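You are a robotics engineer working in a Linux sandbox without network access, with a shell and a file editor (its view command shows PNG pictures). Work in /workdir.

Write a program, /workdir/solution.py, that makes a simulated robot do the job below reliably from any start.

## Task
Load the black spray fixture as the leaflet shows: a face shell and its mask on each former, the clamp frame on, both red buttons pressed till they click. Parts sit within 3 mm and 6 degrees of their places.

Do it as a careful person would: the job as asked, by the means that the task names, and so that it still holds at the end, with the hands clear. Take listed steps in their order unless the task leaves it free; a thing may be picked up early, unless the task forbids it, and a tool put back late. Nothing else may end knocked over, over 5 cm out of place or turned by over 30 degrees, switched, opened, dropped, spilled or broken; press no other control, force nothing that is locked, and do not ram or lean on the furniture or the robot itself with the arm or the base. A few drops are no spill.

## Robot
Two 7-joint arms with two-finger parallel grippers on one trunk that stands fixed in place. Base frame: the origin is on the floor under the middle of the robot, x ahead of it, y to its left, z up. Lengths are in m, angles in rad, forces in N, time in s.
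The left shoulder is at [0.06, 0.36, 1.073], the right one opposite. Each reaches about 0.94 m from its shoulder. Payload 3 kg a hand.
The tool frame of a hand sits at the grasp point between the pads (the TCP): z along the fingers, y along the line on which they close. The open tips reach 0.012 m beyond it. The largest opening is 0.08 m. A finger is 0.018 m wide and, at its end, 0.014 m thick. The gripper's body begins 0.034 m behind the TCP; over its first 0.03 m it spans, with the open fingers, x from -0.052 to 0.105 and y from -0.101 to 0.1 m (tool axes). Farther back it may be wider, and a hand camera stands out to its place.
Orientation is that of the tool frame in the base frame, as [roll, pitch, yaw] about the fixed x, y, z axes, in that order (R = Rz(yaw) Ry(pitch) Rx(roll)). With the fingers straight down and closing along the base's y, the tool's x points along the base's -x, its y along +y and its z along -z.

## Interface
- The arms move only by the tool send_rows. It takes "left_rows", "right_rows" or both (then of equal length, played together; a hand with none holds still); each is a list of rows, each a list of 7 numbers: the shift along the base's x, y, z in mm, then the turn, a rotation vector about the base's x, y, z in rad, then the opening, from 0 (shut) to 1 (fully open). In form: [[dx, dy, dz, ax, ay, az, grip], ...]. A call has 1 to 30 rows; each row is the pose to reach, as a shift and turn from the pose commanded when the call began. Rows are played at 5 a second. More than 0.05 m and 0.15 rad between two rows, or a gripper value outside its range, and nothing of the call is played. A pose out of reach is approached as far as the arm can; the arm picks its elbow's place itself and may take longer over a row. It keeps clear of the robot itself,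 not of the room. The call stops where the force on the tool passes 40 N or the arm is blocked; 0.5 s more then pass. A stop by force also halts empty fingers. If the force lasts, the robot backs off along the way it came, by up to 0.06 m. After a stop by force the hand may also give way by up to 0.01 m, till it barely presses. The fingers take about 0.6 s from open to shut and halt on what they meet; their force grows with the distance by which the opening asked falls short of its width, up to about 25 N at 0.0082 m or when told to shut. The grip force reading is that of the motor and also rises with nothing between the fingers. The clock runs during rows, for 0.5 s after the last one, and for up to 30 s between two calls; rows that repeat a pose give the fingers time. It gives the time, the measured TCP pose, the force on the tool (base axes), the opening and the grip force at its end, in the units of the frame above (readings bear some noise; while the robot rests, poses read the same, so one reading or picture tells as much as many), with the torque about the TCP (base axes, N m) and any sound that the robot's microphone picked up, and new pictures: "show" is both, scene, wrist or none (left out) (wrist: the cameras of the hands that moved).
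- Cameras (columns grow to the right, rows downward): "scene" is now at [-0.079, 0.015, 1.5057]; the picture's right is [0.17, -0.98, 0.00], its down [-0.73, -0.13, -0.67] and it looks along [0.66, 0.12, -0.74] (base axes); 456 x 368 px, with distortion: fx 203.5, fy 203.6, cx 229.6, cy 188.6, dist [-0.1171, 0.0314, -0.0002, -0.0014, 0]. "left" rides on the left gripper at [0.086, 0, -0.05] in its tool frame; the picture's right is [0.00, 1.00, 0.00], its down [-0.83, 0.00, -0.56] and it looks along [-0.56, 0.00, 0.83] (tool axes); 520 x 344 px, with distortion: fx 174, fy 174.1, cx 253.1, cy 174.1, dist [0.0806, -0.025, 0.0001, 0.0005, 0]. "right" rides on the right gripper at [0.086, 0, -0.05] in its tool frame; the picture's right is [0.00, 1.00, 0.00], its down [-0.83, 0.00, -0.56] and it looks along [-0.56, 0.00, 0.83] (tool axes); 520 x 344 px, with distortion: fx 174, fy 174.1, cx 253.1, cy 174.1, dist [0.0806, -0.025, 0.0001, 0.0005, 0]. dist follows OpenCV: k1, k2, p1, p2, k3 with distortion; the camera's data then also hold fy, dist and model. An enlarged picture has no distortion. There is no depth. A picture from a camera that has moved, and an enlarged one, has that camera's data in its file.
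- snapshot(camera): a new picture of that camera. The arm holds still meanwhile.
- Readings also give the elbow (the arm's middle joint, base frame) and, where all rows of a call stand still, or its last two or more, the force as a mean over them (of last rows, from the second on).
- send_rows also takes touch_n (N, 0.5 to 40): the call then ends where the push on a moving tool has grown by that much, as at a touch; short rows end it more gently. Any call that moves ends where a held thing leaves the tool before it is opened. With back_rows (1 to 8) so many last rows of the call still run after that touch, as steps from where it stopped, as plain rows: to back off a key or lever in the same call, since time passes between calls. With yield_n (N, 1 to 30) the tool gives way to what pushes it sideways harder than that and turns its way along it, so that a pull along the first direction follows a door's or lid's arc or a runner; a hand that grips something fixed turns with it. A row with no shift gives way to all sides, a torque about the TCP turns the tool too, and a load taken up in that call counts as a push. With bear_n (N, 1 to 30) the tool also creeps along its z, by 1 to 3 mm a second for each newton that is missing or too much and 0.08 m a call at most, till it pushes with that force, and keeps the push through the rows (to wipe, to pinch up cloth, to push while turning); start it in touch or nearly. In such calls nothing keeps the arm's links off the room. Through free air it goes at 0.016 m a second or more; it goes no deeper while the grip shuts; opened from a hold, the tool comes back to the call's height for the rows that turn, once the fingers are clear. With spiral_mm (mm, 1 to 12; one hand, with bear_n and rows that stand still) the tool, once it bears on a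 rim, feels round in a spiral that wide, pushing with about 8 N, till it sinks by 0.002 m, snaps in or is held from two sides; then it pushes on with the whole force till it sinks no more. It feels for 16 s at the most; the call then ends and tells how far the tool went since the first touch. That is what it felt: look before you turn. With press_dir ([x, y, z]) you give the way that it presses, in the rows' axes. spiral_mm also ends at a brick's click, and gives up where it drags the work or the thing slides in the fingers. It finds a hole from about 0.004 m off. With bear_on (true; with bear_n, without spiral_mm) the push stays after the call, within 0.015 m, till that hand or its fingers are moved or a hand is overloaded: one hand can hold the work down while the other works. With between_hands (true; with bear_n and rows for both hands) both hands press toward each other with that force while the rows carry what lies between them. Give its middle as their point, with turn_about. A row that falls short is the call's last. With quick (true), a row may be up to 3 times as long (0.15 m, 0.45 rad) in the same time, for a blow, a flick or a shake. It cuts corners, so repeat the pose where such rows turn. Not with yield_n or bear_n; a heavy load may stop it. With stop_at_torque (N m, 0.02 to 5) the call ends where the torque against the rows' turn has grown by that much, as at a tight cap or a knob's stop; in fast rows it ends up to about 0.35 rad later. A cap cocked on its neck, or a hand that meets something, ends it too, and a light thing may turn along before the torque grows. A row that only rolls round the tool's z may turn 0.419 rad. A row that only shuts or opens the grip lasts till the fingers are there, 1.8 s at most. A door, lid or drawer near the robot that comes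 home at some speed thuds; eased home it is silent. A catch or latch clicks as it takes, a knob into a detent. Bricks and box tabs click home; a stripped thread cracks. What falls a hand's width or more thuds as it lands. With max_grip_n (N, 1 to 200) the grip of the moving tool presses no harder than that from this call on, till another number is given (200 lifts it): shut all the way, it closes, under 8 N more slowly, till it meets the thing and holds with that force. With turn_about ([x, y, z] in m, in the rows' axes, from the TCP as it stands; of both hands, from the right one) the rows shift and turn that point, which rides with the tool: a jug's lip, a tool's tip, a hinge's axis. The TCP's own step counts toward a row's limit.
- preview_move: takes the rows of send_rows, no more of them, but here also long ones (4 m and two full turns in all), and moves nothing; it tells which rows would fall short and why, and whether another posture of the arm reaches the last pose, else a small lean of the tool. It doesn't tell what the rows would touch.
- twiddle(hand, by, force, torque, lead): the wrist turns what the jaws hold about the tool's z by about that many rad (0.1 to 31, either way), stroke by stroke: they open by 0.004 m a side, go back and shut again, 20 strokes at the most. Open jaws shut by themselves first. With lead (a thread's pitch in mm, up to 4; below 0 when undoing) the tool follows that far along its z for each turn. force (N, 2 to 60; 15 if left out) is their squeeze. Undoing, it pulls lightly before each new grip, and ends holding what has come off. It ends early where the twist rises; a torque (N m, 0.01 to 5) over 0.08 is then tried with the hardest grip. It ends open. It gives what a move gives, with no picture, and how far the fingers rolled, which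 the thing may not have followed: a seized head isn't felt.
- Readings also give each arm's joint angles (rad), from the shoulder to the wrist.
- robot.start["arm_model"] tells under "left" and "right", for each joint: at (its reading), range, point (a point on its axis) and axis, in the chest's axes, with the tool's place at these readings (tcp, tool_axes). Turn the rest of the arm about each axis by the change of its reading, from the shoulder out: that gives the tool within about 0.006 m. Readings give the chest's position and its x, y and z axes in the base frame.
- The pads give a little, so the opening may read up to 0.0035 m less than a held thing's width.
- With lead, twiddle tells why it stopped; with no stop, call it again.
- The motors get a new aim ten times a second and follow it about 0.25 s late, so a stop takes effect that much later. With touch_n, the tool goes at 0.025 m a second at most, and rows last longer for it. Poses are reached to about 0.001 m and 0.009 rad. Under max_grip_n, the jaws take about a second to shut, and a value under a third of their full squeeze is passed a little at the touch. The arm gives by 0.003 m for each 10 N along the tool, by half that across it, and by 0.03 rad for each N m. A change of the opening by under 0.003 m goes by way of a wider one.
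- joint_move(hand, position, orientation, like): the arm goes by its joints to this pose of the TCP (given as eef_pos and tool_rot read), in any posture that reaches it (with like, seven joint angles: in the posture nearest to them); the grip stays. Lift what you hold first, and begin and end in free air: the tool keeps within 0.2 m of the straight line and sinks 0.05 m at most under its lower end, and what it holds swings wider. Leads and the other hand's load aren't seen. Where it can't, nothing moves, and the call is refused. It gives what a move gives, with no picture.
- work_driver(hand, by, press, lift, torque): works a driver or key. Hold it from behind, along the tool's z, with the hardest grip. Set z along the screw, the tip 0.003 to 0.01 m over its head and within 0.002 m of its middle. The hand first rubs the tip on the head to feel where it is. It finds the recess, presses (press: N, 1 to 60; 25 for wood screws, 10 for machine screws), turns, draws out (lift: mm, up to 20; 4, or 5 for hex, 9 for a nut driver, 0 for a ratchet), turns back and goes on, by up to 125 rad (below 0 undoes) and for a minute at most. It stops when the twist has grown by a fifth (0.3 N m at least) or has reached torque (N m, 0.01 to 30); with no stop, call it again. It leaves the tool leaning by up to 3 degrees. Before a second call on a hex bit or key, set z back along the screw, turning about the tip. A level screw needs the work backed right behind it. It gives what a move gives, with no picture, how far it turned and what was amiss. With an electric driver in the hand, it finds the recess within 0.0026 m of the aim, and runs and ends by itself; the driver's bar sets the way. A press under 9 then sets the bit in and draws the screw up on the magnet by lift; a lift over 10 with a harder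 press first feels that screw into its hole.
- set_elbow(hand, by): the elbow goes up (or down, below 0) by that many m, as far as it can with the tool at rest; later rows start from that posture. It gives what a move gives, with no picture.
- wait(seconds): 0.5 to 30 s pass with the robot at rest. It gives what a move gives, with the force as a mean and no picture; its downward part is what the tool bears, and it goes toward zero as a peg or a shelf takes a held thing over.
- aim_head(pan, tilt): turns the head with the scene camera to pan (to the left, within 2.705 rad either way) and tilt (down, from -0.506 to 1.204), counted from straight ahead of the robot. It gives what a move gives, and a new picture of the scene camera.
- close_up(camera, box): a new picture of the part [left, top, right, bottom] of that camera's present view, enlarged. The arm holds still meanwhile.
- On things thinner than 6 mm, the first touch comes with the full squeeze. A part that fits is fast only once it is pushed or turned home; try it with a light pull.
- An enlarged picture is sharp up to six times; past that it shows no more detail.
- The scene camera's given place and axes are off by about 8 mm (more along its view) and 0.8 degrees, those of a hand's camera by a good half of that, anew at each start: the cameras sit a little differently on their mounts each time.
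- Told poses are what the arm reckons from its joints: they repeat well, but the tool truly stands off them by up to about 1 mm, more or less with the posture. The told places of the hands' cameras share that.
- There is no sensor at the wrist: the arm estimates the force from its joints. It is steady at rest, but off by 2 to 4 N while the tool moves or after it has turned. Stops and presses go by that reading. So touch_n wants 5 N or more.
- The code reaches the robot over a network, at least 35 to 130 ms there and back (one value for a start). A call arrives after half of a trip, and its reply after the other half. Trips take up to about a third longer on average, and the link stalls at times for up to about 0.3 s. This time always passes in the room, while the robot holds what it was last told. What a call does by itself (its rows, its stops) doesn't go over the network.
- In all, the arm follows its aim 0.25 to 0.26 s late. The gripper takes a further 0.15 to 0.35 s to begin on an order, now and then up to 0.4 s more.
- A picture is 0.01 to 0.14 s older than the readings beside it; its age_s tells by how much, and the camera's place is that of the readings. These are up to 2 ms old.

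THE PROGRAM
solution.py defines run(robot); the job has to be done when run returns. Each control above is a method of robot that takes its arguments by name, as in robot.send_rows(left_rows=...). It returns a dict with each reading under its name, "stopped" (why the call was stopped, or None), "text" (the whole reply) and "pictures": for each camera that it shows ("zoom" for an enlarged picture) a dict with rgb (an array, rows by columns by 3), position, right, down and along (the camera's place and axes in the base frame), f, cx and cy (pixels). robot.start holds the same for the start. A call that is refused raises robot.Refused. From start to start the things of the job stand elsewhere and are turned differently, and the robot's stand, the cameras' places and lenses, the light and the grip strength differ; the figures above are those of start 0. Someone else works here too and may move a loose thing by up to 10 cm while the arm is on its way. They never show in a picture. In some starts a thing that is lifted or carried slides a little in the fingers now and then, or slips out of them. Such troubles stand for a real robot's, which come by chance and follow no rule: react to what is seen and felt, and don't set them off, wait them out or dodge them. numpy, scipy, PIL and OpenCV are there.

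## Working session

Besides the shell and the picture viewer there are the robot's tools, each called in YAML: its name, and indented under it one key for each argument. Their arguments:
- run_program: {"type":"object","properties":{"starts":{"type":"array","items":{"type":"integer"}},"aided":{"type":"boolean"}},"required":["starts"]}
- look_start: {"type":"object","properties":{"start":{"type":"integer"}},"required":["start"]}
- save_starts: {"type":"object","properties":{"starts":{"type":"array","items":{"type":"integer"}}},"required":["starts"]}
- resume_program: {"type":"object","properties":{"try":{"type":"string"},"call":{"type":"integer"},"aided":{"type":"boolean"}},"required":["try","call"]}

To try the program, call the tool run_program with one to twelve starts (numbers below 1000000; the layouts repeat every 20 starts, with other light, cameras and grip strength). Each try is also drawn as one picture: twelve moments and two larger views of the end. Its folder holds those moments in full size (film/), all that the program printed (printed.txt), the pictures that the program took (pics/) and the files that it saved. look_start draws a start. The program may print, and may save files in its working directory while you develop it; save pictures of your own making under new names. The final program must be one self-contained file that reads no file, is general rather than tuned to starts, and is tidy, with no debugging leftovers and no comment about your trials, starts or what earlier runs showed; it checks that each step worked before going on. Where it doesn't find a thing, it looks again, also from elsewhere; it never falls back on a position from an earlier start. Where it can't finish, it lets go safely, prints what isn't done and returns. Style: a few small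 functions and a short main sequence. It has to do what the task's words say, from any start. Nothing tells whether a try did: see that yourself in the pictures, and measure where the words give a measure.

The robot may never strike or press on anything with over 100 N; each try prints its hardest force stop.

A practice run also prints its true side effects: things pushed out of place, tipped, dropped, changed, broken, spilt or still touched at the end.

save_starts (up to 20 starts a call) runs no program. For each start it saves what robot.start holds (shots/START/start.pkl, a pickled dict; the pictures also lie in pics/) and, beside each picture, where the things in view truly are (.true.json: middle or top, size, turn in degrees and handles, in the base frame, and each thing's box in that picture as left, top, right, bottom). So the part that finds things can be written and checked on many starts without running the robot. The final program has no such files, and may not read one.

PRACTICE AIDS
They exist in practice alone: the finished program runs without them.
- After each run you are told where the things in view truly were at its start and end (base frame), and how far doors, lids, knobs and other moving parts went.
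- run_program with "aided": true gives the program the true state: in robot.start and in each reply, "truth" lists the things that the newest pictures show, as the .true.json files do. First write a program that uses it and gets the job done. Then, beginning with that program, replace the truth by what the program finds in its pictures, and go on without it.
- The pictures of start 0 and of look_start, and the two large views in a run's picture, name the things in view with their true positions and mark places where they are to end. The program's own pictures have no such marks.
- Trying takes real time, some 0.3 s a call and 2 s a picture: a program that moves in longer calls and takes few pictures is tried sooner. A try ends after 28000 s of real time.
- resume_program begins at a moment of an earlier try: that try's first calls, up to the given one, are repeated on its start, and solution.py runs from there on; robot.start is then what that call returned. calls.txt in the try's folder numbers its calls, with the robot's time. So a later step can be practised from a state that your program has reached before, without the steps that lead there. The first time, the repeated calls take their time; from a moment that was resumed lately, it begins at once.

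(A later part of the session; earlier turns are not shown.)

run_program:
  starts: [203,216,305,306,307,308,310,311,312,313]

```text
start 203: the program ran to its end; ended at 732 s after 432 calls; force stops 0; side effects: none; picture: runs/032_start203/film.png
truly, at the start (base frame, m): white face shell middle [0.501, -0.147, 0.762], turned -15.0 degrees; brass eye mask middle [0.64, 0.377, 0.765], turned -74.0 degrees; white face shell middle [0.523, -0.219, 0.762], turned -108.0 degrees; brass eye mask middle [0.737, 0.484, 0.765], turned -79.0 degrees; white face shell middle [0.609, -0.156, 0.762], turned -101.0 degrees; steel mouth mask middle [0.622, 0.459, 0.765], turned -80.0 degrees; white face shell middle [0.605, -0.225, 0.762], turned -73.0 degrees; steel mouth mask middle [0.755, 0.402, 0.765], turned -75.0 degrees; blue clamp frame middle [0.727, 0.08, 0.769], turned -94.0 degrees; red clamp button middle [0.703, -0.226, 0.761], turned -143.0 degrees; red clamp button middle [0.754, -0.236, 0.761], turned 46.0 degrees; steel paint mask with 9 windows middle [0.4, 0.2, 0.76], turned -104.0 degrees; tray of face shells middle [0.567, -0.188, 0.757], turned -93.0 degrees; wooden rest middle [0.727, 0.08, 0.756], turned -94.0 degrees
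truly, at the end (base frame, m): white face shell middle [0.589, -0.002, 0.77], turned -90.0 degrees; brass eye mask middle [0.59, 0.202, 0.777], turned -90.0 degrees; white face shell middle [0.59, 0.134, 0.77], turned -90.0 degrees; brass eye mask middle [0.59, 0.134, 0.777], turned -90.0 degrees; white face shell middle [0.589, 0.066, 0.77], turned -90.0 degrees; steel mouth mask middle [0.59, -0.002, 0.777], turned -90.0 degrees; white face shell middle [0.589, 0.202, 0.77], turned -90.0 degrees; steel mouth mask middle [0.59, 0.066, 0.777], turned -90.0 degrees; blue clamp frame middle [0.59, 0.1, 0.788], turned -90.0 degrees; red clamp button middle [0.59, 0.252, 0.806], turned -146.0 degrees; red clamp button middle [0.59, -0.052, 0.808], turned 46.0 degrees; red stop button of the right fume booth middle [0.508, 0.598, 0.985], slid to -0.0 (shut 0.0, open 0.004); green start button of the right fume booth middle [0.508, 0.604, 0.898], slid to -0.0 (shut 0.0, open 0.004); fan speed knob of the right fume booth middle [0.505, 0.598, 0.82], turned to 0.0 degrees (shut 0.0, open 120.0); steel paint mask with 15 windows middle [0.41, 0.45, 0.761], turned -84.0 degrees; small red tray middle [0.368, 0.71, 0.764], turned -86.0 degrees
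truly, parts that move: red stop button of the right fume booth slides from 0 (shut) to 4 (open) mm: -0 at the start, -0 to -0 on the way, -0 at the end; green start button of the right fume booth slides from 0 (shut) to 4 (open) mm: -0 at the start, -0 to -0 on the way, -0 at the end; fan speed knob of the right fume booth turns from 0 (shut) to 120 (open) degrees: 0 at the start, 0 to 0 on the way, 0 at the end
Trouble: the right arm was stopped (stopped in row 18 (right hand): the held thing left the tool; the commanded pose is now the measured on
Trouble: the left arm was stopped (stopped in row 20 (left hand): the held thing left the tool; the commanded pose is now the measured one)
The fixture is loaded.

start 216: the program ran to its end; ended at 630 s after 411 calls; force stops 0; side effects: none; picture: runs/032_start216/film.png
truly, at the start (base frame, m): white face shell middle [0.398, -0.155, 0.762], turned -72.0 degrees; brass eye mask middle [0.538, 0.369, 0.765], turned -87.0 degrees; white face shell middle [0.405, -0.223, 0.762], turned -99.0 degrees; brass eye mask middle [0.656, 0.454, 0.765], turned -92.0 degrees; white face shell middle [0.48, -0.146, 0.762], turned -92.0 degrees; steel mouth mask middle [0.538, 0.453, 0.765], turned -93.0 degrees; white face shell middle [0.487, -0.214, 0.762], turned -64.0 degrees; steel mouth mask middle [0.656, 0.37, 0.765], turned -88.0 degrees; blue clamp frame middle [0.627, 0.089, 0.769], turned -88.0 degrees; red clamp button middle [0.665, -0.148, 0.761], turned 15.0 degrees; red clamp button middle [0.612, -0.189, 0.761], turned -180.0 degrees; wooden rest middle [0.627, 0.089, 0.756], turned -88.0 degrees; masking leaflet middle [0.81, -0.055, 0.883], turned -91.0 degrees; tray of face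 shells middle [0.443, -0.185, 0.757], turned -84.0 degrees; tray of face masks middle [0.597, 0.412, 0.757], turned -90.0 degrees
truly, at the end (base frame, m): brass eye mask middle [0.49, 0.202, 0.777], turned -90.0 degrees; white face shell middle [0.489, 0.202, 0.77], turned -90.0 degrees; brass eye mask middle [0.49, 0.134, 0.777], turned -90.0 degrees; white face shell middle [0.489, -0.002, 0.77], turned -90.0 degrees; steel mouth mask middle [0.49, -0.002, 0.777], turned -90.0 degrees; white face shell middle [0.489, 0.134, 0.77], turned -91.0 degrees; steel mouth mask middle [0.49, 0.066, 0.777], turned -90.0 degrees; blue clamp frame middle [0.49, 0.1, 0.788], turned -90.0 degrees; red clamp button middle [0.49, -0.052, 0.806], turned 19.0 degrees; red clamp button middle [0.49, 0.252, 0.808], turned -178.0 degrees; red stop button of the right fume booth middle [0.408, 0.598, 0.985], slid to -0.0 (shut 0.0, open 0.004); green start button of the right fume booth middle [0.408, 0.604, 0.898], slid to -0.0 (shut 0.0, open 0.004); fan speed knob of the right fume booth middle [0.405, 0.598, 0.82], turned to 0.0 degrees (shut 0.0, open 120.0); steel paint mask with 15 windows middle [0.31, 0.45, 0.761], turned -84.0 degrees; small red tray middle [0.268, 0.71, 0.764], turned -86.0 degrees
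truly, parts that move: red stop button of the right fume booth slides from 0 (shut) to 4 (open) mm: -0 at the start, -0 to -0 on the way, -0 at the end; green start button of the right fume booth slides from 0 (shut) to 4 (open) mm: -0 at the start, -0 to -0 on the way, -0 at the end; fan speed knob of the right fume booth turns from 0 (shut) to 120 (open) degrees: 0 at the start, 0 to 0 on the way, 0 at the end
Trouble: the right arm was stopped (stopped in row 22 (right hand): the held thing left the tool; the commanded pose is now the measured on
The fixture is loaded.

start 305: the program ran to its end; ended at 685 s after 422 calls; force stops 0; side effects: none; picture: runs/032_start305/film.png
truly, at the start (base frame, m): white face shell middle [0.469, -0.164, 0.762], turned -68.0 degrees; brass eye mask middle [0.661, 0.367, 0.765], turned -91.0 degrees; white face shell middle [0.481, -0.23, 0.762], turned -95.0 degrees; brass eye mask middle [0.785, 0.442, 0.765], turned -96.0 degrees; white face shell middle [0.55, -0.149, 0.762], turned -88.0 degrees; steel mouth mask middle [0.667, 0.451, 0.765], turned -97.0 degrees; white face shell middle [0.562, -0.216, 0.762], turned -60.0 degrees; steel mouth mask middle [0.779, 0.359, 0.765], turned -92.0 degrees; blue clamp frame middle [0.724, 0.113, 0.769], turned -91.0 degrees; red clamp button middle [0.708, -0.145, 0.761], turned -96.0 degrees; red clamp button middle [0.705, -0.226, 0.761], turned 179.0 degrees; wooden rest middle [0.724, 0.113, 0.756], turned -91.0 degrees; tray of face shells middle [0.516, -0.19, 0.757], turned -80.0 degrees; steel paint mask with 9 windows middle [0.4, 0.2, 0.76], turned -104.0 degrees; masking leaflet middle [0.926, 0.069, 0.883], turned -87.0 degrees
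truly, at the end (base frame, m): white face shell middle [0.59, 0.134, 0.77], turned -90.0 degrees; brass eye mask middle [0.59, 0.202, 0.777], turned -90.0 degrees; white face shell middle [0.589, 0.066, 0.77], turned -90.0 degrees; brass eye mask middle [0.59, 0.134, 0.777], turned -90.0 degrees; white face shell middle [0.589, -0.002, 0.77], turned -90.0 degrees; steel mouth mask middle [0.59, -0.002, 0.777], turned -90.0 degrees; white face shell middle [0.589, 0.202, 0.77], turned -90.0 degrees; steel mouth mask middle [0.59, 0.066, 0.777], turned -90.0 degrees; blue clamp frame middle [0.59, 0.1, 0.788], turned -90.0 degrees; red clamp button middle [0.59, -0.052, 0.806], turned -92.0 degrees; red clamp button middle [0.59, 0.252, 0.806], turned 177.0 degrees; red stop button of the right fume booth middle [0.508, 0.598, 0.985], slid to -0.0 (shut 0.0, open 0.004); green start button of the right fume booth middle [0.508, 0.604, 0.898], slid to -0.0 (shut 0.0, open 0.004); fan speed knob of the right fume booth middle [0.505, 0.598, 0.82], turned to 0.0 degrees (shut 0.0, open 120.0); steel paint mask with 15 windows middle [0.41, 0.45, 0.761], turned -84.0 degrees; small red tray middle [0.368, 0.71, 0.764], turned -86.0 degrees
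truly, parts that move: red stop button of the right fume booth slides from 0 (shut) to 4 (open) mm: -0 at the start, -0 to -0 on the way, -0 at the end; green start button of the right fume booth slides from 0 (shut) to 4 (open) mm: -0 at the start, -0 to -0 on the way, -0 at the end; fan speed knob of the right fume booth turns from 0 (shut) to 120 (open) degrees: 0 at the start, 0 to 0 on the way, 0 at the end
Trouble: the left arm was stopped (stopped in row 15 (left hand): the held thing left the tool; the commanded pose is now the measured one)
The fixture is loaded.

start 306: the program ran to its end; ended at 562 s after 390 calls; force stops 0; side effects: none; picture: runs/032_start306/film.png
truly, at the start (base frame, m): white face shell middle [0.505, -0.156, 0.762], turned -74.0 degrees; brass eye mask middle [0.597, 0.383, 0.765], turned -92.0 degrees; white face shell middle [0.509, -0.223, 0.762], turned -101.0 degrees; brass eye mask middle [0.721, 0.456, 0.765], turned -97.0 degrees; white face shell middle [0.586, -0.15, 0.762], turned -94.0 degrees; steel mouth mask middle [0.604, 0.466, 0.765], turned -98.0 degrees; white face shell middle [0.616, -0.226, 0.762], turned 104.0 degrees; steel mouth mask middle [0.714, 0.373, 0.765], turned -93.0 degrees; blue clamp frame middle [0.695, 0.1, 0.769], turned -90.0 degrees; red clamp button middle [0.71, -0.119, 0.761], turned 109.0 degrees; red clamp button middle [0.804, -0.179, 0.761], turned 179.0 degrees; wooden rest middle [0.695, 0.1, 0.756], turned -90.0 degrees; masking leaflet middle [0.924, 0.068, 0.883], turned -92.0 degrees; tray of face shells middle [0.549, -0.187, 0.757], turned -86.0 degrees; steel paint mask with 9 windows middle [0.4, 0.2, 0.76], turned -104.0 degrees;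 tray of face masks middle [0.659, 0.42, 0.757], turned -95.0 degrees
truly, at the end (base frame, m): white face shell middle [0.589, 0.134, 0.77], turned -90.0 degrees; brass eye mask middle [0.59, 0.202, 0.777], turned -90.0 degrees; white face shell middle [0.589, 0.202, 0.77], turned -90.0 degrees; brass eye mask middle [0.59, 0.134, 0.777], turned -90.0 degrees; white face shell middle [0.589, 0.066, 0.77], turned -90.0 degrees; steel mouth mask middle [0.59, -0.002, 0.777], turned -90.0 degrees; white face shell middle [0.589, -0.002, 0.77], turned -91.0 degrees; steel mouth mask middle [0.59, 0.066, 0.777], turned -90.0 degrees; blue clamp frame middle [0.59, 0.1, 0.788], turned -90.0 degrees; red clamp button middle [0.59, 0.252, 0.808], turned 112.0 degrees; red clamp button middle [0.59, -0.052, 0.806], turned -179.0 degrees; red stop button of the right fume booth middle [0.508, 0.598, 0.985], slid to -0.0 (shut 0.0, open 0.004); green start button of the right fume booth middle [0.508, 0.604, 0.898], slid to -0.0 (shut 0.0, open 0.004); steel paint mask with 15 windows middle [0.41, 0.45, 0.761], turned -84.0 degrees; fan speed knob of the right fume booth middle [0.505, 0.598, 0.82], turned to 0.0 degrees (shut 0.0, open 120.0); small red tray middle [0.368, 0.71, 0.764], turned -86.0 degrees
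truly, parts that move: red stop button of the right fume booth slides from 0 (shut) to 4 (open) mm: -0 at the start, -0 to -0 on the way, -0 at the end; green start button of the right fume booth slides from 0 (shut) to 4 (open) mm: -0 at the start, -0 to -0 on the way, -0 at the end; fan speed knob of the right fume booth turns from 0 (shut) to 120 (open) degrees: 0 at the start, 0 to 0 on the way, 0 at the end
The fixture is loaded.

start 307: the program ran to its end; ended at 615 s after 419 calls; force stops 0; side effects: none; picture: runs/032_start307/film.png
truly, at the start (base frame, m): white face shell middle [0.496, -0.132, 0.762], turned -122.0 degrees; brass eye mask middle [0.642, 0.36, 0.765], turned -73.0 degrees; white face shell middle [0.508, -0.214, 0.762], turned -105.0 degrees; brass eye mask middle [0.737, 0.47, 0.765], turned -78.0 degrees; white face shell middle [0.59, -0.146, 0.762], turned -98.0 degrees; steel mouth mask middle [0.622, 0.442, 0.765], turned -79.0 degrees; white face shell middle [0.59, -0.214, 0.762], turned -70.0 degrees; steel mouth mask middle [0.757, 0.389, 0.765], turned -74.0 degrees; blue clamp frame middle [0.715, 0.083, 0.769], turned -81.0 degrees; red clamp button middle [0.823, -0.263, 0.761], turned -130.0 degrees; red clamp button middle [0.695, -0.186, 0.761], turned 31.0 degrees; tray of face shells middle [0.55, -0.18, 0.757], turned -90.0 degrees; wooden rest middle [0.715, 0.083, 0.756], turned -81.0 degrees; steel paint mask with 9 windows middle [0.4, 0.2, 0.76], turned -104.0 degrees; masking leaflet middle [0.915, 0.019, 0.883], turned -85.0 degrees; tray of face masks middle [0.69, 0.415, 0.757], turned -76.0 degrees
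truly, at the end (base frame, m): white face shell middle [0.589, -0.002, 0.77], turned -90.0 degrees; brass eye mask middle [0.59, 0.202, 0.777], turned -90.0 degrees; white face shell middle [0.589, 0.202, 0.77], turned -90.0 degrees; brass eye mask middle [0.59, 0.134, 0.777], turned -90.0 degrees; white face shell middle [0.589, 0.066, 0.77], turned -90.0 degrees; steel mouth mask middle [0.59, 0.066, 0.777], turned -90.0 degrees; white face shell middle [0.589, 0.134, 0.77], turned -90.0 degrees; steel mouth mask middle [0.59, -0.002, 0.777], turned -90.0 degrees; blue clamp frame middle [0.59, 0.1, 0.788], turned -90.0 degrees; red clamp button middle [0.59, -0.052, 0.808], turned -153.0 degrees; red clamp button middle [0.59, 0.252, 0.808], turned 33.0 degrees; red stop button of the right fume booth middle [0.508, 0.598, 0.985], slid to -0.0 (shut 0.0, open 0.004); green start button of the right fume booth middle [0.508, 0.604, 0.898], slid to -0.0 (shut 0.0, open 0.004); steel paint mask with 15 windows middle [0.41, 0.45, 0.761], turned -84.0 degrees; fan speed knob of the right fume booth middle [0.505, 0.598, 0.82], turned to 0.0 degrees (shut 0.0, open 120.0); small red tray middle [0.368, 0.71, 0.764], turned -86.0 degrees
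truly, parts that move: red stop button of the right fume booth slides from 0 (shut) to 4 (open) mm: -0 at the start, -0 to -0 on the way, -0 at the end; green start button of the right fume booth slides from 0 (shut) to 4 (open) mm: -0 at the start, -0 to -0 on the way, -0 at the end; fan speed knob of the right fume booth turns from 0 (shut) to 120 (open) degrees: 0 at the start, 0 to 0 on the way, 0 at the end
Trouble: a face shell is not where it was
The fixture is loaded.

start 308: the program ran to its end; ended at 2968 s after 1259 calls; force stops 0; side effects: none; picture: runs/032_start308/film.png
truly, at the start (base frame, m): white face shell middle [0.535, -0.157, 0.762], turned -82.0 degrees; brass eye mask middle [0.688, 0.364, 0.765], turned -75.0 degrees; white face shell middle [0.53, -0.224, 0.762], turned -109.0 degrees; brass eye mask middle [0.785, 0.472, 0.765], turned -80.0 degrees; white face shell middle [0.617, -0.163, 0.762], turned -102.0 degrees; steel mouth mask middle [0.641, 0.494, 0.763], turned -95.0 degrees; white face shell middle [0.612, -0.231, 0.762], turned -74.0 degrees; steel mouth mask middle [0.803, 0.39, 0.765], turned -76.0 degrees; blue clamp frame middle [0.726, 0.079, 0.769], turned -100.0 degrees; red clamp button middle [0.726, -0.252, 0.761], turned -138.0 degrees; red clamp button middle [0.405, -0.195, 0.761], turned -41.0 degrees; red stop button of the right fume booth middle [0.508, 0.598, 0.985], slid to -0.0 (shut 0.0, open 0.004); green start button of the right fume booth middle [0.508, 0.604, 0.898], slid to -0.0 (shut 0.0, open 0.004); fan speed knob of the right fume booth middle [0.505, 0.598, 0.82], turned to 0.0 degrees (shut 0.0, open 120.0); tray of face shells middle [0.575, -0.194,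 0.757], turned -94.0 degrees; steel paint mask with 15 windows middle [0.41, 0.45, 0.761], turned -84.0 degrees
truly, at the end (base frame, m): white face shell middle [0.589, 0.066, 0.77], turned -89.0 degrees; brass eye mask middle [0.59, 0.202, 0.777], turned -90.0 degrees; brass eye mask middle [0.59, 0.134, 0.777], turned -90.0 degrees; white face shell middle [0.589, -0.002, 0.77], turned -89.0 degrees; steel mouth mask middle [0.641, 0.494, 0.763], turned -95.0 degrees; steel mouth mask middle [0.59, 0.066, 0.777], turned -90.0 degrees; blue clamp frame middle [0.726, 0.079, 0.769], turned -100.0 degrees; red clamp button middle [0.726, -0.252, 0.761], turned -138.0 degrees; red clamp button middle [0.405, -0.195, 0.761], turned -41.0 degrees; red stop button of the right fume booth middle [0.508, 0.598, 0.985], slid to -0.0 (shut 0.0, open 0.004); green start button of the right fume booth middle [0.508, 0.604, 0.898], slid to -0.0 (shut 0.0, open 0.004); steel paint mask with 15 windows middle [0.41, 0.45, 0.761], turned -84.0 degrees; fan speed knob of the right fume booth middle [0.505, 0.598, 0.82], turned to 0.0 degrees (shut 0.0, open 120.0); small red tray middle [0.368, 0.71, 0.764], turned -86.0 degrees
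truly, parts that move: red stop button of the right fume booth slides from 0 (shut) to 4 (open) mm: -0 at the start, -0 to -0 on the way, -0 at the end; green start button of the right fume booth slides from 0 (shut) to 4 (open) mm: -0 at the start, -0 to -0 on the way, -0 at the end; fan speed knob of the right fume booth turns from 0 (shut) to 120 (open) degrees: 0 at the start, 0 to 0 on the way, 0 at the end
Trouble: the right arm was stopped (stopped in row 19 (right hand): the held thing left the tool; the commanded pose is now the measured on
Trouble: a steel mouth mask is not where it was
Trouble: the left arm was stopped (stopped in row 15 (left hand): the held thing left the tool; the commanded pose is now the measured one)
Trouble: a steel mouth mask is not where it was
Trouble: no steel mouth mask was found
Trouble: no steel mouth mask was found
Trouble: no steel mouth mask was found
Trouble: no steel mouth mask was found
Trouble: no steel mouth mask was found
Trouble: no steel mouth mask was found
Trouble: no steel mouth mask was found
Not done: steel mouth mask, clamp frame, red button, red button

start 310: the program ran to its end; ended at 565 s after 377 calls; force stops 0; side effects: none; picture: runs/032_start310/film.png
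truly, at the start (base frame, m): white face shell middle [0.504, -0.209, 0.762], turned -74.0 degrees; brass eye mask middle [0.647, 0.334, 0.765], turned -86.0 degrees; white face shell middle [0.509, -0.276, 0.762], turned -101.0 degrees; brass eye mask middle [0.765, 0.419, 0.765], turned -91.0 degrees; white face shell middle [0.586, -0.203, 0.762], turned -94.0 degrees; steel mouth mask middle [0.647, 0.418, 0.765], turned -92.0 degrees; white face shell middle [0.591, -0.272, 0.762], turned -66.0 degrees; steel mouth mask middle [0.765, 0.335, 0.765], turned -87.0 degrees; blue clamp frame middle [0.708, 0.017, 0.769], turned -94.0 degrees; red clamp button middle [0.72, -0.232, 0.761], turned -112.0 degrees; red clamp button middle [0.72, -0.3, 0.761], turned 153.0 degrees; steel paint mask with 9 windows middle [0.4, 0.15, 0.76], turned -104.0 degrees; tray of face shells middle [0.549, -0.24, 0.757], turned -86.0 degrees; wooden rest middle [0.708, 0.017, 0.756], turned -94.0 degrees
truly, at the end (base frame, m): white face shell middle [0.589, 0.016, 0.77], turned -90.0 degrees; brass eye mask middle [0.59, 0.152, 0.777], turned -90.0 degrees; white face shell middle [0.59, 0.084, 0.77], turned -90.0 degrees; brass eye mask middle [0.59, 0.084, 0.777], turned -90.0 degrees; white face shell middle [0.589, -0.052, 0.77], turned -90.0 degrees; steel mouth mask middle [0.59, -0.052, 0.777], turned -90.0 degrees; white face shell middle [0.589, 0.152, 0.77], turned -90.0 degrees; steel mouth mask middle [0.59, 0.016, 0.777], turned -90.0 degrees; blue clamp frame middle [0.59, 0.05, 0.788], turned -90.0 degrees; red clamp button middle [0.59, -0.102, 0.806], turned -113.0 degrees; red clamp button middle [0.59, 0.202, 0.806], turned 153.0 degrees; red stop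 button of the right fume booth middle [0.508, 0.548, 0.985], slid to -0.0 (shut 0.0, open 0.004); green start button of the right fume booth middle [0.508, 0.554, 0.898], slid to -0.0 (shut 0.0, open 0.004); fan speed knob of the right fume booth middle [0.505, 0.548, 0.82], turned to 0.0 degrees (shut 0.0, open 120.0); steel paint mask with 15 windows middle [0.41, 0.4, 0.761], turned -84.0 degrees; small red tray middle [0.368, 0.66, 0.764], turned -86.0 degrees
truly, parts that move: red stop button of the right fume booth slides from 0 (shut) to 4 (open) mm: -0 at the start, -0 to -0 on the way, -0 at the end; green start button of the right fume booth slides from 0 (shut) to 4 (open) mm: -0 at the start, -0 to -0 on the way, -0 at the end; fan speed knob of the right fume booth turns from 0 (shut) to 120 (open) degrees: 0 at the start, 0 to 0 on the way, 0 at the end
The fixture is loaded.

start 311: the program ran to its end; ended at 558 s after 374 calls; force stops 0; side effects: none; picture: runs/032_start311/film.png
truly, at the start (base frame, m): white face shell middle [0.507, -0.163, 0.762], turned -81.0 degrees; brass eye mask middle [0.607, 0.359, 0.765], turned -68.0 degrees; white face shell middle [0.495, -0.246, 0.762], turned 74.0 degrees; brass eye mask middle [0.691, 0.478, 0.765], turned -73.0 degrees; white face shell middle [0.589, -0.167, 0.762], turned -101.0 degrees; steel mouth mask middle [0.58, 0.439, 0.765], turned -74.0 degrees; white face shell middle [0.586, -0.235, 0.762], turned -73.0 degrees; steel mouth mask middle [0.719, 0.398, 0.765], turned -69.0 degrees; blue clamp frame middle [0.665, 0.092, 0.769], turned -98.0 degrees; red clamp button middle [0.36, -0.142, 0.761], turned -38.0 degrees; red clamp button middle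 [0.701, -0.223, 0.761], turned 137.0 degrees; tray of face shells middle [0.547, -0.199, 0.757], turned -93.0 degrees; wooden rest middle [0.665, 0.092, 0.756], turned -98.0 degrees; steel paint mask with 9 windows middle [0.35, 0.2, 0.76], turned -104.0 degrees; masking leaflet middle [0.885, 0.043, 0.883], turned -97.0 degrees; tray of face masks middle [0.649, 0.419, 0.757], turned -71.0 degrees
truly, at the end (base frame, m): white face shell middle [0.539, 0.134, 0.77], turned -90.0 degrees; brass eye mask middle [0.54, 0.202, 0.777], turned -90.0 degrees; white face shell middle [0.539, -0.002, 0.77], turned -90.0 degrees; brass eye mask middle [0.54, 0.134, 0.777], turned -90.0 degrees; white face shell middle [0.539, 0.066, 0.77], turned -90.0 degrees; steel mouth mask middle [0.54, 0.066, 0.777], turned -90.0 degrees; white face shell middle [0.54, 0.202, 0.77], turned -90.0 degrees; steel mouth mask middle [0.54, -0.002, 0.777], turned -90.0 degrees; blue clamp frame middle [0.54, 0.1, 0.788], turned -90.0 degrees; red clamp button middle [0.54, 0.252, 0.808], turned -37.0 degrees; red clamp button middle [0.54, -0.052, 0.806], turned 135.0 degrees; red stop button of the right fume booth middle [0.458, 0.598, 0.985], slid to -0.0 (shut 0.0, open 0.004); green start button of the right fume booth middle [0.458, 0.604, 0.898], slid to -0.0 (shut 0.0, open 0.004); fan speed knob of the right fume booth middle [0.455, 0.598, 0.82], turned to 0.0 degrees (shut 0.0, open 120.0); steel paint mask with 15 windows middle [0.36, 0.45, 0.761], turned -84.0 degrees; small red tray middle [0.318, 0.71, 0.764], turned -86.0 degrees
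truly, parts that move: red stop button of the right fume booth slides from 0 (shut) to 4 (open) mm: -0 at the start, -0 to -0 on the way, -0 at the end; green start button of the right fume booth slides from 0 (shut) to 4 (open) mm: -0 at the start, -0 to -0 on the way, -0 at the end; fan speed knob of the right fume booth turns from 0 (shut) to 120 (open) degrees: 0 at the start, 0 to 0 on the way, 0 at the end
The fixture is loaded.

start 312: the program ran to its end; ended at 518 s after 368 calls; force stops 0; side effects: none; picture: runs/032_start312/film.png
truly, at the start (base frame, m): white face shell middle [0.508, -0.146, 0.762], turned -78.0 degrees; brass eye mask middle [0.617, 0.383, 0.765], turned -101.0 degrees; white face shell middle [0.508, -0.214, 0.762], turned -105.0 degrees; brass eye mask middle [0.743, 0.475, 0.765], turned -87.0 degrees; white face shell middle [0.59, -0.146, 0.762], turned -98.0 degrees; steel mouth mask middle [0.625, 0.465, 0.765], turned -88.0 degrees; white face shell middle [0.605, -0.222, 0.762], turned -118.0 degrees; steel mouth mask middle [0.746, 0.356, 0.765], turned 101.0 degrees; blue clamp frame middle [0.733, 0.13, 0.769], turned -85.0 degrees; red clamp button middle [0.723, -0.145, 0.761], turned 48.0 degrees; red clamp button middle [0.398, -0.175, 0.761], turned -177.0 degrees; tray of face shells middle [0.55, -0.18, 0.757], turned -90.0 degrees; steel paint mask with 9 windows middle [0.4, 0.2, 0.76], turned -104.0 degrees; wooden rest middle [0.733, 0.13, 0.756], turned -85.0 degrees
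truly, at the end (base frame, m): white face shell middle [0.589, 0.134, 0.77], turned -90.0 degrees; brass eye mask middle [0.59, 0.202, 0.777], turned -90.0 degrees; white face shell middle [0.589, 0.202, 0.77], turned -90.0 degrees; brass eye mask middle [0.59, 0.134, 0.777], turned -90.0 degrees; white face shell middle [0.589, 0.066, 0.77], turned -90.0 degrees; steel mouth mask middle [0.59, -0.002, 0.777], turned -90.0 degrees; white face shell middle [0.589, -0.002, 0.77], turned -89.0 degrees; steel mouth mask middle [0.59, 0.066, 0.777], turned -90.0 degrees; blue clamp frame middle [0.59, 0.1, 0.788], turned -90.0 degrees; red clamp button middle [0.59, -0.052, 0.808], turned 46.0 degrees; red clamp button middle [0.59, 0.252, 0.806], turned -179.0 degrees; red stop button of the right fume booth middle [0.508, 0.598, 0.985], slid to -0.0 (shut 0.0, open 0.004); green start button of the right fume booth middle [0.508, 0.604, 0.898], slid to -0.0 (shut 0.0, open 0.004); steel paint mask with 15 windows middle [0.41, 0.45, 0.761], turned -84.0 degrees; fan speed knob of the right fume booth middle [0.505, 0.598, 0.82], turned to 0.0 degrees (shut 0.0, open 120.0); small red tray middle [0.368, 0.71, 0.764], turned -86.0 degrees
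truly, parts that move: red stop button of the right fume booth slides from 0 (shut) to 4 (open) mm: -0 at the start, -0 to -0 on the way, -0 at the end; green start button of the right fume booth slides from 0 (shut) to 4 (open) mm: -0 at the start, -0 to -0 on the way, -0 at the end; fan speed knob of the right fume booth turns from 0 (shut) to 120 (open) degrees: 0 at the start, 0 to 0 on the way, 0 at the end
The fixture is loaded.

start 313: the program ran to its end; ended at 540 s after 371 calls; force stops 0; side effects: none; picture: runs/032_start313/film.png
truly, at the start (base frame, m): white face shell middle [0.308, -0.158, 0.762], turned -84.0 degrees; brass eye mask middle [0.571, 0.36, 0.765], turned -66.0 degrees; white face shell middle [0.301, -0.225, 0.762], turned -111.0 degrees; brass eye mask middle [0.652, 0.48, 0.765], turned -71.0 degrees; white face shell middle [0.39, -0.166, 0.762], turned -104.0 degrees; steel mouth mask middle [0.541, 0.438, 0.765], turned -72.0 degrees; white face shell middle [0.383, -0.234, 0.762], turned -76.0 degrees; steel mouth mask middle [0.682, 0.402, 0.765], turned -67.0 degrees; blue clamp frame middle [0.597, 0.087, 0.769], turned -84.0 degrees; red clamp button middle [0.597, -0.177, 0.761], turned -115.0 degrees; red clamp button middle [0.648, -0.254, 0.761], turned -133.0 degrees; steel paint mask with 9 windows middle [0.3, 0.2, 0.76], turned -104.0 degrees; wooden rest middle [0.597, 0.087, 0.756], turned -84.0 degrees; tray of face shells middle [0.347, -0.196, 0.757], turned -96.0 degrees
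truly, at the end (base frame, m): white face shell middle [0.489, 0.066, 0.77], turned -90.0 degrees; brass eye mask middle [0.49, 0.202, 0.777], turned -90.0 degrees; white face shell middle [0.489, 0.201, 0.77], turned -90.0 degrees; brass eye mask middle [0.49, 0.134, 0.777], turned -90.0 degrees; white face shell middle [0.489, -0.002, 0.77], turned -90.0 degrees; steel mouth mask middle [0.49, 0.066, 0.777], turned -90.0 degrees; white face shell middle [0.489, 0.134, 0.77], turned -90.0 degrees; steel mouth mask middle [0.49, -0.002, 0.777], turned -90.0 degrees; blue clamp frame middle [0.49, 0.1, 0.788], turned -90.0 degrees; red clamp button middle [0.49, 0.252, 0.808], turned -113.0 degrees; red clamp button middle [0.49, -0.052, 0.806], turned -132.0 degrees; red stop button of the right fume booth middle [0.408, 0.598, 0.985], slid to -0.0 (shut 0.0, open 0.004); green start button of the right fume booth middle [0.408, 0.604, 0.898], slid to -0.0 (shut 0.0, open 0.004); fan speed knob of the right fume booth middle [0.405, 0.598, 0.82], turned to 0.0 degrees (shut 0.0, open 120.0); steel paint mask with 15 windows middle [0.31, 0.45, 0.761], turned -84.0 degrees; small red tray middle [0.268, 0.71, 0.764], turned -86.0 degrees
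truly, parts that move: red stop button of the right fume booth slides from 0 (shut) to 4 (open) mm: -0 at the start, -0 to -0 on the way, -0 at the end; green start button of the right fume booth slides from 0 (shut) to 4 (open) mm: -0 at the start, -0 to -0 on the way, -0 at the end; fan speed knob of the right fume booth turns from 0 (shut) to 120 (open) degrees: 0 at the start, 0 to 0 on the way, 0 at the end
The fixture is loaded.
```

```bash
cd /workdir/dev; grep -v "meas shift\|before lower\|lower True\|width" ../runs/032_start308/log.txt | cut -c1-190 | head -150
```

```text
  95 [1] spot tray (0.7357 0.4175 0.7499 y-167 t0.1) d[0.8 0.5 0.0|0.1 -0.1 180.0] m0.74
 106 [2] spot tray (0.5748 -0.1932 0.7499 y175 t0.2) d[-0.7 0.8 0.0|-0.0 0.2 -1.3] m0.79
 117 [3] spot face shell (0.6139 -0.2303 0.7539 y17 t0.0) d[1.0 -0.8 0.0|-0.0 -0.0 -2.4] m0.89
 119 [4] spot face shell (0.6193 -0.1622 0.7539 y-12 t0.0) d[0.9 -1.3 -0.0|-0.0 0.0 -3.0] m0.83
 121 [5] spot face shell (0.5371 -0.1561 0.7539 y8 t0.1) d[0.2 -1.2 -0.0|0.0 0.0 -1.5] m0.84
 122 [6] spot face shell (0.5317 -0.2236 0.7538 y-20 t0.1) d[-2.0 -0.3 -0.0|-0.0 0.1 -1.3] m0.79
 146 [7] spot brass eye mask (0.6880 0.3639 0.7538 y15 t0.0) d[0.8 -0.5 -0.0|-0.0 0.0 -0.6] m0.85
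 149 [8] spot brass eye mask (0.7847 0.4713 0.7538 y10 t0.0) d[-1.4 -0.8 -0.0|-0.0 0.0 -0.3] m0.78
 172 [9] spot steel mouth mask (0.8029 0.3893 0.7539 y14 t0.0) d[-1.7 -1.6 -0.0|-0.0 -0.0 -1.7] m0.79
 174 [10] spot steel mouth mask (0.6391 0.4914 0.7542 y-5 t3.1) d[0.3 -1.8 0.3|-1.8 -2.5 0.0] m0.64
 192 [11] spot clamp frame (0.7264 0.0793 0.7618 y170 t0.1) d[-4.7 0.5 -0.0|0.0 -0.1 1.4] m0.83
 194 [12] spot red button (0.4063 -0.1953 0.7499 y-1 t0.0) d[-1.4 -1.2 -0.0|-0.0 0.0 -0.6] m0.90
 196 [13] spot red button (0.7273 -0.2521 0.7499 y2 t0.0) d[0.5 -1.4 -0.0|0.0 0.0 1.7] m0.86
 196 LOAD 1 face shell 102 clock 57.9
 199   choose took 3 s
 207 [14] spot face shell (0.5316 -0.2245 0.7541 y-19 t0.2) d[0.2 -0.9 0.2|-0.1 -0.2 0.9] m0.86
 213 [15] spot face shell (0.5314 -0.2243 0.7542 y-19 t0.2) d[-0.2 0.1 0.3|-0.1 -0.2 0.1] m0.77
 214 grip face shell left grasp [6.4 2.0 16.0|0.0 0.0 -21.2] at (0.5314 -0.2243 0.7542 y-19 t0.2)
 248 [17] spot face shell (0.5900 0.2020 0.7621 y-1 t0.2) d[-0.2 -0.1 0.2|-0.0 -0.2 -0.8] m0.96
 259 INSPECT [18] face  0.89
 259 LOAD 2 face shell 34 clock 130.6
 266 [19] spot face shell (0.6128 -0.2309 0.7540 y16 t0.2) d[-0.8 0.4 0.2|0.0 -0.2 -1.1] m0.79
 269 [20] spot face shell (0.6123 -0.2310 0.7539 y16 t0.1) d[-0.5 0.0 0.1|0.0 -0.1 0.5] m0.82
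 270 grip face shell right grasp [6.4 -2.0 16.0|0.0 0.0 21.2] at (0.6123 -0.2310 0.7539 y16 t0.1)
 306 [23] spot face shell (0.5904 0.1343 0.7621 y0 t0.2) d[0.1 0.2 0.2|0.0 -0.2 -0.0] m0.97
 317 INSPECT [24] face  0.90 face  0.90
 317 LOAD 3 face shell -34 clock 170.2
 325 [25] spot face shell (0.5365 -0.1563 0.7540 y8 t0.1) d[1.1 0.3 0.2|-0.0 -0.1 -0.5] m0.83
 332 [26] spot face shell (0.5361 -0.1563 0.7540 y8 t0.1) d[-0.3 0.1 0.1|0.0 -0.1 0.3] m0.87
 333 grip face shell right grasp [6.4 -2.0 16.0|0.0 0.0 21.2] at (0.5361 -0.1563 0.7540 y8 t0.1)
 366 [29] spot face shell (0.5908 0.0660 0.7621 y1 t0.2) d[0.4 -0.2 0.2|0.0 -0.2 0.5] m0.96
 378 INSPECT [30] face  0.91 face  0.90 face  0.90
 378 LOAD 4 face shell -102 clock 208.5
 385 [31] spot face shell (0.6179 -0.1626 0.7540 y-13 t0.1) d[-0.4 -0.3 0.1|0.0 -0.1 -0.2] m0.89
 391 [32] spot face shell (0.6178 -0.1628 0.7541 y-13 t0.2) d[0.0 -0.2 0.3|0.0 -0.2 0.1] m0.89
 391 grip face shell right grasp [6.4 -2.0 23.0|0.0 0.0 21.2] at (0.6178 -0.1628 0.7541 y-13 t0.2)
 404    move right STOP stopped in row 19 (right hand): the held thing left the tool; the commanded pose is now the measured one miss [-0.9 -2.5 34.6|-0.1 -0.0 -0.0] F [ 1.3 -1.5 -1.5] w0.0 
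 404 Trouble: the right arm was stopped (stopped in row 19 (right hand): the held thing left the tool; the commanded pose is now the measured one)
 404 LETGO clock 227.6 ['(0.3300 0.4802 1.1235 y-0 t0.1)', '(0.5969 -0.0065 0.8367 y21 t0.1)']
 415 [33] spot tray (0.7357 0.4175 0.7499 y-167 t0.1) d[0.0 -0.0 0.0|-0.0 -0.1 0.0] m0.74
 417 [34] spot tray (0.5748 -0.1932 0.7499 y175 t0.2) d[-1.5 -0.7 0.0|0.0 0.2 -0.0] m0.82
 418 [35] spot brass eye mask (0.6880 0.3638 0.7539 y15 t0.0) d[-0.0 -0.1 -0.0|-0.0 0.0 -0.0] m0.85
 420 [36] spot brass eye mask (0.7844 0.4711 0.7539 y10 t0.0) d[-0.4 -0.2 -0.0|-0.0 0.0 -0.0] m0.78
 422 [37] spot steel mouth mask (0.8029 0.3893 0.7539 y14 t0.0) d[0.0 0.0 -0.0|-0.0 -0.0 -0.0] m0.79
 424 [38] spot steel mouth mask (0.6391 0.4914 0.7542 y-5 t3.0) d[0.5 -0.3 0.3|-1.7 -2.5 0.0] m0.64
 426 [39] spot clamp frame (0.7264 0.0794 0.7618 y170 t0.2) d[0.0 -0.0 -0.0|0.1 -0.1 -0.0] m0.83
 428 [40] spot red button (0.4063 -0.1953 0.7499 y0 t0.0) d[-0.4 0.2 -0.0|-0.0 0.0 0.8] m0.89
 429 [41] spot red button (0.7273 -0.2521 0.7498 y3 t0.0) d[1.9 0.3 -0.0|0.0 0.0 1.5] m0.85
 436 HUNT face shell head
 473   tiles [42, 43, 44, 45, 46, 47]
 524 [48, 49]   place  (0.6267 -0.0339 0.7816 y-130 t162.5) 0.92 0.87 middle [626.45 -31.49 773.36] 19 s
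 524 LOAD 5 face shell -102 clock 279.2
 524 RELAY
 556 [50] spot face shell (0.6266 -0.0334 0.7816 y-130 t162.5) d[0.1 0.5 0.1|-0.0 0.1 -0.3] m0.89
 562 [51] spot face shell (0.6269 -0.0336 0.7814 y-130 t162.3) d[-0.3 -0.3 0.0|-0.1 0.0 -0.8] m0.85
 562 grip face shell right grasp [6.4 2.0 -6.0|33.1 176.9 -0.0] at (0.6269 -0.0336 0.7814 y-130 t162.3)
 594 [52, 53]   handover fit [2.2 0.1 -0.5|2.1 0.8 1.6] 0.68 [0.71, 0.64]
 594 grip face shell left grasp [-1.0 0.0 16.0|0.0 0.0 90.0] at (0.4507 0.0061 0.9562 y-121 t90.7)
 636    move left STOP stopped in row 10 (left hand): touch miss [0.4 0.3 6.1|0.2 -0.1 0.3] F [-0.8  0.6 -0.2] w49.3 
 644 [54] spot face shell (0.4292 0.0602 0.7531 y-90 t0.2) d[0.2 -1.6 0.2|0.0 -0.2 -0.6] m0.97
 648 [55] spot face shell (0.4290 0.0602 0.7531 y-90 t0.2) d[-0.0 -0.2 0.2|0.1 -0.2 0.0] m0.95
 648 grip face shell left grasp [6.4 -2.0 16.0|0.0 0.0 21.2] at (0.4290 0.0602 0.7531 y-90 t0.2)
 674 [57] spot face shell (0.5908 -0.0020 0.7622 y0 t0.3) d[0.3 -0.2 0.3|0.1 -0.3 0.4] m0.96
 689 INSPECT [58] face  0.92 face  0.90 face  0.90 face  0.90
 689 LOAD 6 brass eye mask 102 clock 398.8
 700 [59] spot brass eye mask (0.6879 0.3645 0.7539 y15 t0.1) d[0.2 0.7 0.0|-0.1 -0.0 0.1] m0.88
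 707 [60] spot brass eye mask (0.6882 0.3642 0.7539 y15 t0.1) d[0.2 -0.4 0.0|-0.1 -0.1 -0.1] m0.88
 707 grip brass eye mask left grasp [0.0 19.5 19.0|-0.0 -0.0 -90.0] at (0.6882 0.3642 0.7539 y15 t0.1)
 743 [62] spot brass eye mask (0.5904 0.2021 0.7661 y-0 t0.1) d[0.2 -0.1 -0.1|-0.1 -0.1 -0.2] m0.80
 757 INSPECT [63] face  0.93 face  0.90 brass 0.81 face  0.91
 757 LOAD 7 brass eye mask 34 clock 441.1
 770 [64] spot brass eye mask (0.7854 0.4722 0.7538 y10 t0.1) d[0.8 0.6 -0.1|-0.1 -0.0 0.1] m0.88
 777 [65] spot brass eye mask (0.7856 0.4719 0.7539 y10 t0.1) d[0.2 -0.3 0.0|0.0 0.0 0.0] m0.75
 777 grip brass eye mask left grasp [0.0 -19.5 19.0|0.0 0.0 90.0] at (0.7856 0.4719 0.7539 y10 t0.1)
 817 [67] spot brass eye mask (0.5907 0.1342 0.7660 y-0 t0.0) d[0.4 0.1 -0.1|0.0 -0.0 -0.1] m0.86
 831 INSPECT [68] face  0.90 brass 0.82 brass 0.82 face  0.92
 831 LOAD 8 steel mouth mask -34 clock 489.9
 845 [69] spot steel mouth mask (0.8034 0.3894 0.7539 y14 t0.1) d[-0.8 -0.6 0.1|-0.1 -0.1 0.1] m0.88
 852 [70] spot steel mouth mask NONE (0.8034 0.3894 0.7539 y14 t0.0)
 852 Trouble: a steel mouth mask is not where it was
 852 LETGO clock 507.1 ['(0.7981 0.4087 0.7974 y-76 t0.1)', '(0.3296 -0.4795 1.1231 y-0 t0.2)']
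 863 [71] spot tray (0.7362 0.4176 0.7499 y-168 t0.1) d[0.0 -0.1 0.0|-0.1 -0.0 -0.1] m0.72
 865 [72] spot tray (0.5748 -0.1931 0.7499 y176 t0.2) d[-0.0 -0.1 0.0|0.0 0.2 0.1] m0.81
 866 [73] spot steel mouth mask (0.6393 0.4913 0.7541 y-5 t3.2) d[-0.4 -1.3 0.2|-1.9 -2.5 -0.1] m0.63
 868 [74] spot clamp frame (0.7264 0.0794 0.7618 y170 t0.2) d[0.2 0.3 -0.0|0.0 -0.1 -0.0] m0.83
 870 [75] spot red button (0.4063 -0.1953 0.7499 y1 t0.0) d[0.0 -0.0 -0.0|-0.0 0.0 0.5] m0.90
 871 [76] spot red button (0.7269 -0.2523 0.7499 y3 t0.0) d[-0.4 -0.2 -0.0|0.0 0.0 0.1] m0.85
 877 HUNT steel mouth mask head
 916   tiles [77, 78, 79, 80, 81, 82]
 971 [83, 84]   place  (0.7862 0.4706 0.7544 y-52 t0.6) 0.80 0.82 middle [786.28 470.68 765.41] 21 s
 971 LOAD 9 steel mouth mask -34 clock 561.4
 996 [85] spot steel mouth mask (0.7865 0.4704 0.7538 y-53 t0.1) d[0.3 0.0 -0.1|0.1 -0.0 -0.3] m0.89
1002 [86] spot steel mouth mask (0.7863 0.4705 0.7538 y-52 t0.1) d[-0.2 -0.1 -0.0|0.1 -0.0 0.1] m0.88
1002 grip steel mouth mask left grasp [-0.0 -20.8 18.9|9.0 9.0 -89.7] at (0.7863 0.4705 0.7538 y-52 t0.1)
1013    move left STOP stopped in row 15 (left hand): the held thing left the tool; the commanded pose is now the measured one miss [-267.8 120.9 -79.9|7.0 -1.1 -34.4] F [-0.2 -0.3 -0.7] w0.
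1013 Trouble: the left arm was stopped (stopped in row 15 (left hand): the held thing left the tool; the commanded pose is now the measured one)
1013 LETGO clock 605.3 ['(0.7110 0.3238 0.7926 y-125 t10.5)', '(0.3296 -0.4795 1.1231 y-0 t0.2)']
1024 [87] spot tray (0.7361 0.4176 0.7499 y-168 t0.1) d[0.2 -0.1 0.0|-0.1 -0.0 -0.0] m0.76
1025 [88] spot tray (0.5748 -0.1931 0.7499 y175 t0.2) d[-0.0 -0.0 0.0|0.0 0.2 -0.0] m0.81
1027 [89] spot steel mouth mask (0.6392 0.4915 0.7541 y-5 t3.2) d[0.2 -0.2 0.3|-1.9 -2.6 0.1] m0.64
1029 [90] spot clamp frame (0.7264 0.0795 0.7618 y170 t0.3) d[0.0 -0.1 -0.0|0.0 -0.1 -0.0] m0.83
1030 [91] spot red button (0.4063 -0.1953 0.7499 y-0 t0.0) d[-0.0 -0.0 -0.0|-0.0 0.0 -0.8] m0.89
1031 [92] spot red button (0.7273 -0.2521 0.7499 y2 t0.0) d[0.4 0.2 -0.0|0.0 0.0 -1.5] m0.86
1037 HUNT steel mouth mask head
1066   tiles [93, 94, 95, 96, 97, 98]
1118 [99, 100]   place  (0.7476 0.3939 0.7543 y-41 t1.0) 0.78 0.80 middle [747.73 394.09 765.33] 21 s
1118 LOAD 10 steel mouth mask -34 clock 656.3
1143 [101] spot steel mouth mask (0.7475 0.3937 0.7538 y-41 t0.1) d[0.1 -0.4 -0.1|0.1 -0.1 0.1] m0.89
1148 [102] spot steel mouth mask (0.7475 0.3939 0.7538 y-41 t0.1) d[-0.1 0.2 -0.0|0.0 -0.1 0.1] m0.84
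1148 grip steel mouth mask left grasp [0.0 -19.5 19.0|-0.0 -0.0 -90.0] at (0.7475 0.3939 0.7538 y-41 t0.1)
1181 [104] spot steel mouth mask (0.5905 0.0660 0.7659 y0 t0.1) d[0.1 -0.1 -0.2|0.1 -0.0 -0.0] m0.77
1193 INSPECT [105] brass 0.82 brass 0.83 face  0.91 steel 0.81
1193 LOAD 11 steel mouth mask -102 clock 721.5
1194 RELAY
1205 [106] spot steel mouth mask (0.6412 0.4937 0.7522 y-5 t3.2) d[2.4 2.1 -1.6|-1.6 -2.8 -0.2] m0.80
1211 [107] spot steel mouth mask NONE (0.6407 0.4941 0.7539 y-5 t0.0)
1211 Trouble: a steel mouth mask is not where it was
1211 LETGO clock 735.7 ['(0.6810 0.4858 0.8079 y107 t11.6)', '(0.3296 -0.4795 1.1231 y-0 t0.2)']
1222 [108] spot tray (0.7362 0.4176 0.7499 y-168 t0.1) d[2.4 1.8 -0.0|-0.1 -0.0 0.0] m0.78
1223 [109] spot tray (0.5749 -0.1932 0.7499 y176 t0.2) d[-0.1 0.1 0.0|0.0 0.2 0.0] m0.82
1225 [110] spot clamp frame (0.7264 0.0794 0.7618 y170 t0.3) d[-0.0 0.1 -0.0|0.0 -0.0 -0.0] m0.83
1226 [111] spot red button (0.4063 -0.1953 0.7499 y1 t0.0) d[-0.0 0.0 -0.0|-0.0 0.0 0.8] m0.89
1227 [112] spot red button (0.7269 -0.2522 0.7498 y3 t0.0) d[-0.3 -0.1 -0.0|0.0 0.0 1.5] m0.85
1231 HUNT steel mouth mask head
1239   tiles [113, 114, 115, 116, 117, 118]
1257 [119, 120]   place NONE (0.2934 0.4652 0.8199 y-42 t149.0) -0.04 0.11 middle [295.12 459.79 810.46] 5 s
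1273 [121, 122]   place NONE (0.2763 0.5304 0.8299 y143 t149.0) 0.14 0.00 middle [278.52 525.23 820.52] 4 s
1288 [123, 124]   place NONE (0.3142 0.5345 0.7861 y-37 t149.0) -0.05 0.18 middle [316.43 529.27 776.7 ] 4 s
1304 [125, 126]   place NONE (0.3076 0.5484 0.7772 y-169 t149.0) -0.01 0.19 middle [303.33 544.66 767.82] 4 s
1327 [127, 128]   place NONE (0.2788 0.4550 0.8234 y90 t149.0) 0.19 0.29 middle [273.11 455.   814.  ] 11 s
1343 HUNT steel mouth mask head
1390   tiles [129, 130, 131, 132, 133, 134]
1419 [135, 136]   place NONE (0.8337 0.4216 0.7813 y-138 t149.0) 0.16 0.14 middle [828.16 420.4  771.9 ] 4 s
1437 [137, 138]   place NONE (0.5441 -0.1209 0.7917 y175 t90.0) 0.12 0.18 middle [ 543.13 -131.87  791.69] 3 s
1452 [139, 140]   place NONE (0.2861 0.5347 0.8183 y-175 t149.0) 0.13 0.00 middle [281.45 531.45 808.86] 4 s
1467 [141, 142]   place NONE (0.8246 0.4644 0.7719 y-153 t149.0) 0.11 0.11 middle [818.89 464.79 762.51] 5 s
1486 [143, 144]   place NONE (0.5306 -0.1400 0.7587 y-11 t90.0) 0.16 0.14 middle [ 532.59 -129.19  758.74] 1 s
1525 HUNT steel mouth mask hand
1574   tiles [145, 146, 147, 148, 149, 150]
1619 [151, 152]   place NONE (0.4022 0.4062 0.7687 y93 t180.0) 0.08 0.12 middle [402.24 406.21 757.66] 18 s
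1657 [153, 154]   place NONE (0.8649 -0.1576 0.7797 y175 t90.0) 0.04 0.16 middle [ 863.86 -168.54  779.69] 16 s
1686 [155, 156]   place NONE (0.3877 0.1595 0.7997 y48 t90.0) 0.05 0.12 middle [385.39 148.76 799.7 ] 5 s
1706 [157, 158]   place NONE (0.8735 -0.1866 0.7993 y5 t90.0) 0.13 0.27 middle [ 872.5  -175.68  799.29] 2 s
1725 [159, 160]   place NONE (0.8759 -0.1377 0.8047 y104 t180.0) 0.17 0.04 middle [ 875.94 -137.68  793.73] 10 s
1725 LOAD 12 steel mouth mask -102 clock 1076.6
1725 Trouble: no steel mouth mask was found
1725 LETGO clock 1076.6 ['(0.3299 0.4794 1.1229 y-0 t0.4)', '(0.6709 -0.2409 0.9502 y0 t0.1)']
1742 [161] spot tray (0.7361 0.4176 0.7499 y-168 t0.1) d[0.1 0.0 0.0|-0.1 -0.0 0.0] m0.77
1743 [162] spot tray (0.5748 -0.1931 0.7499 y176 t0.2) d[0.0 -0.1 0.0|0.0 0.2 0.0] m0.81
1746 [163] spot clamp frame (0.7264 0.0794 0.7618 y170 t0.4) d[0.0 0.0 -0.0|0.0 -0.0 -0.0] m0.83
```

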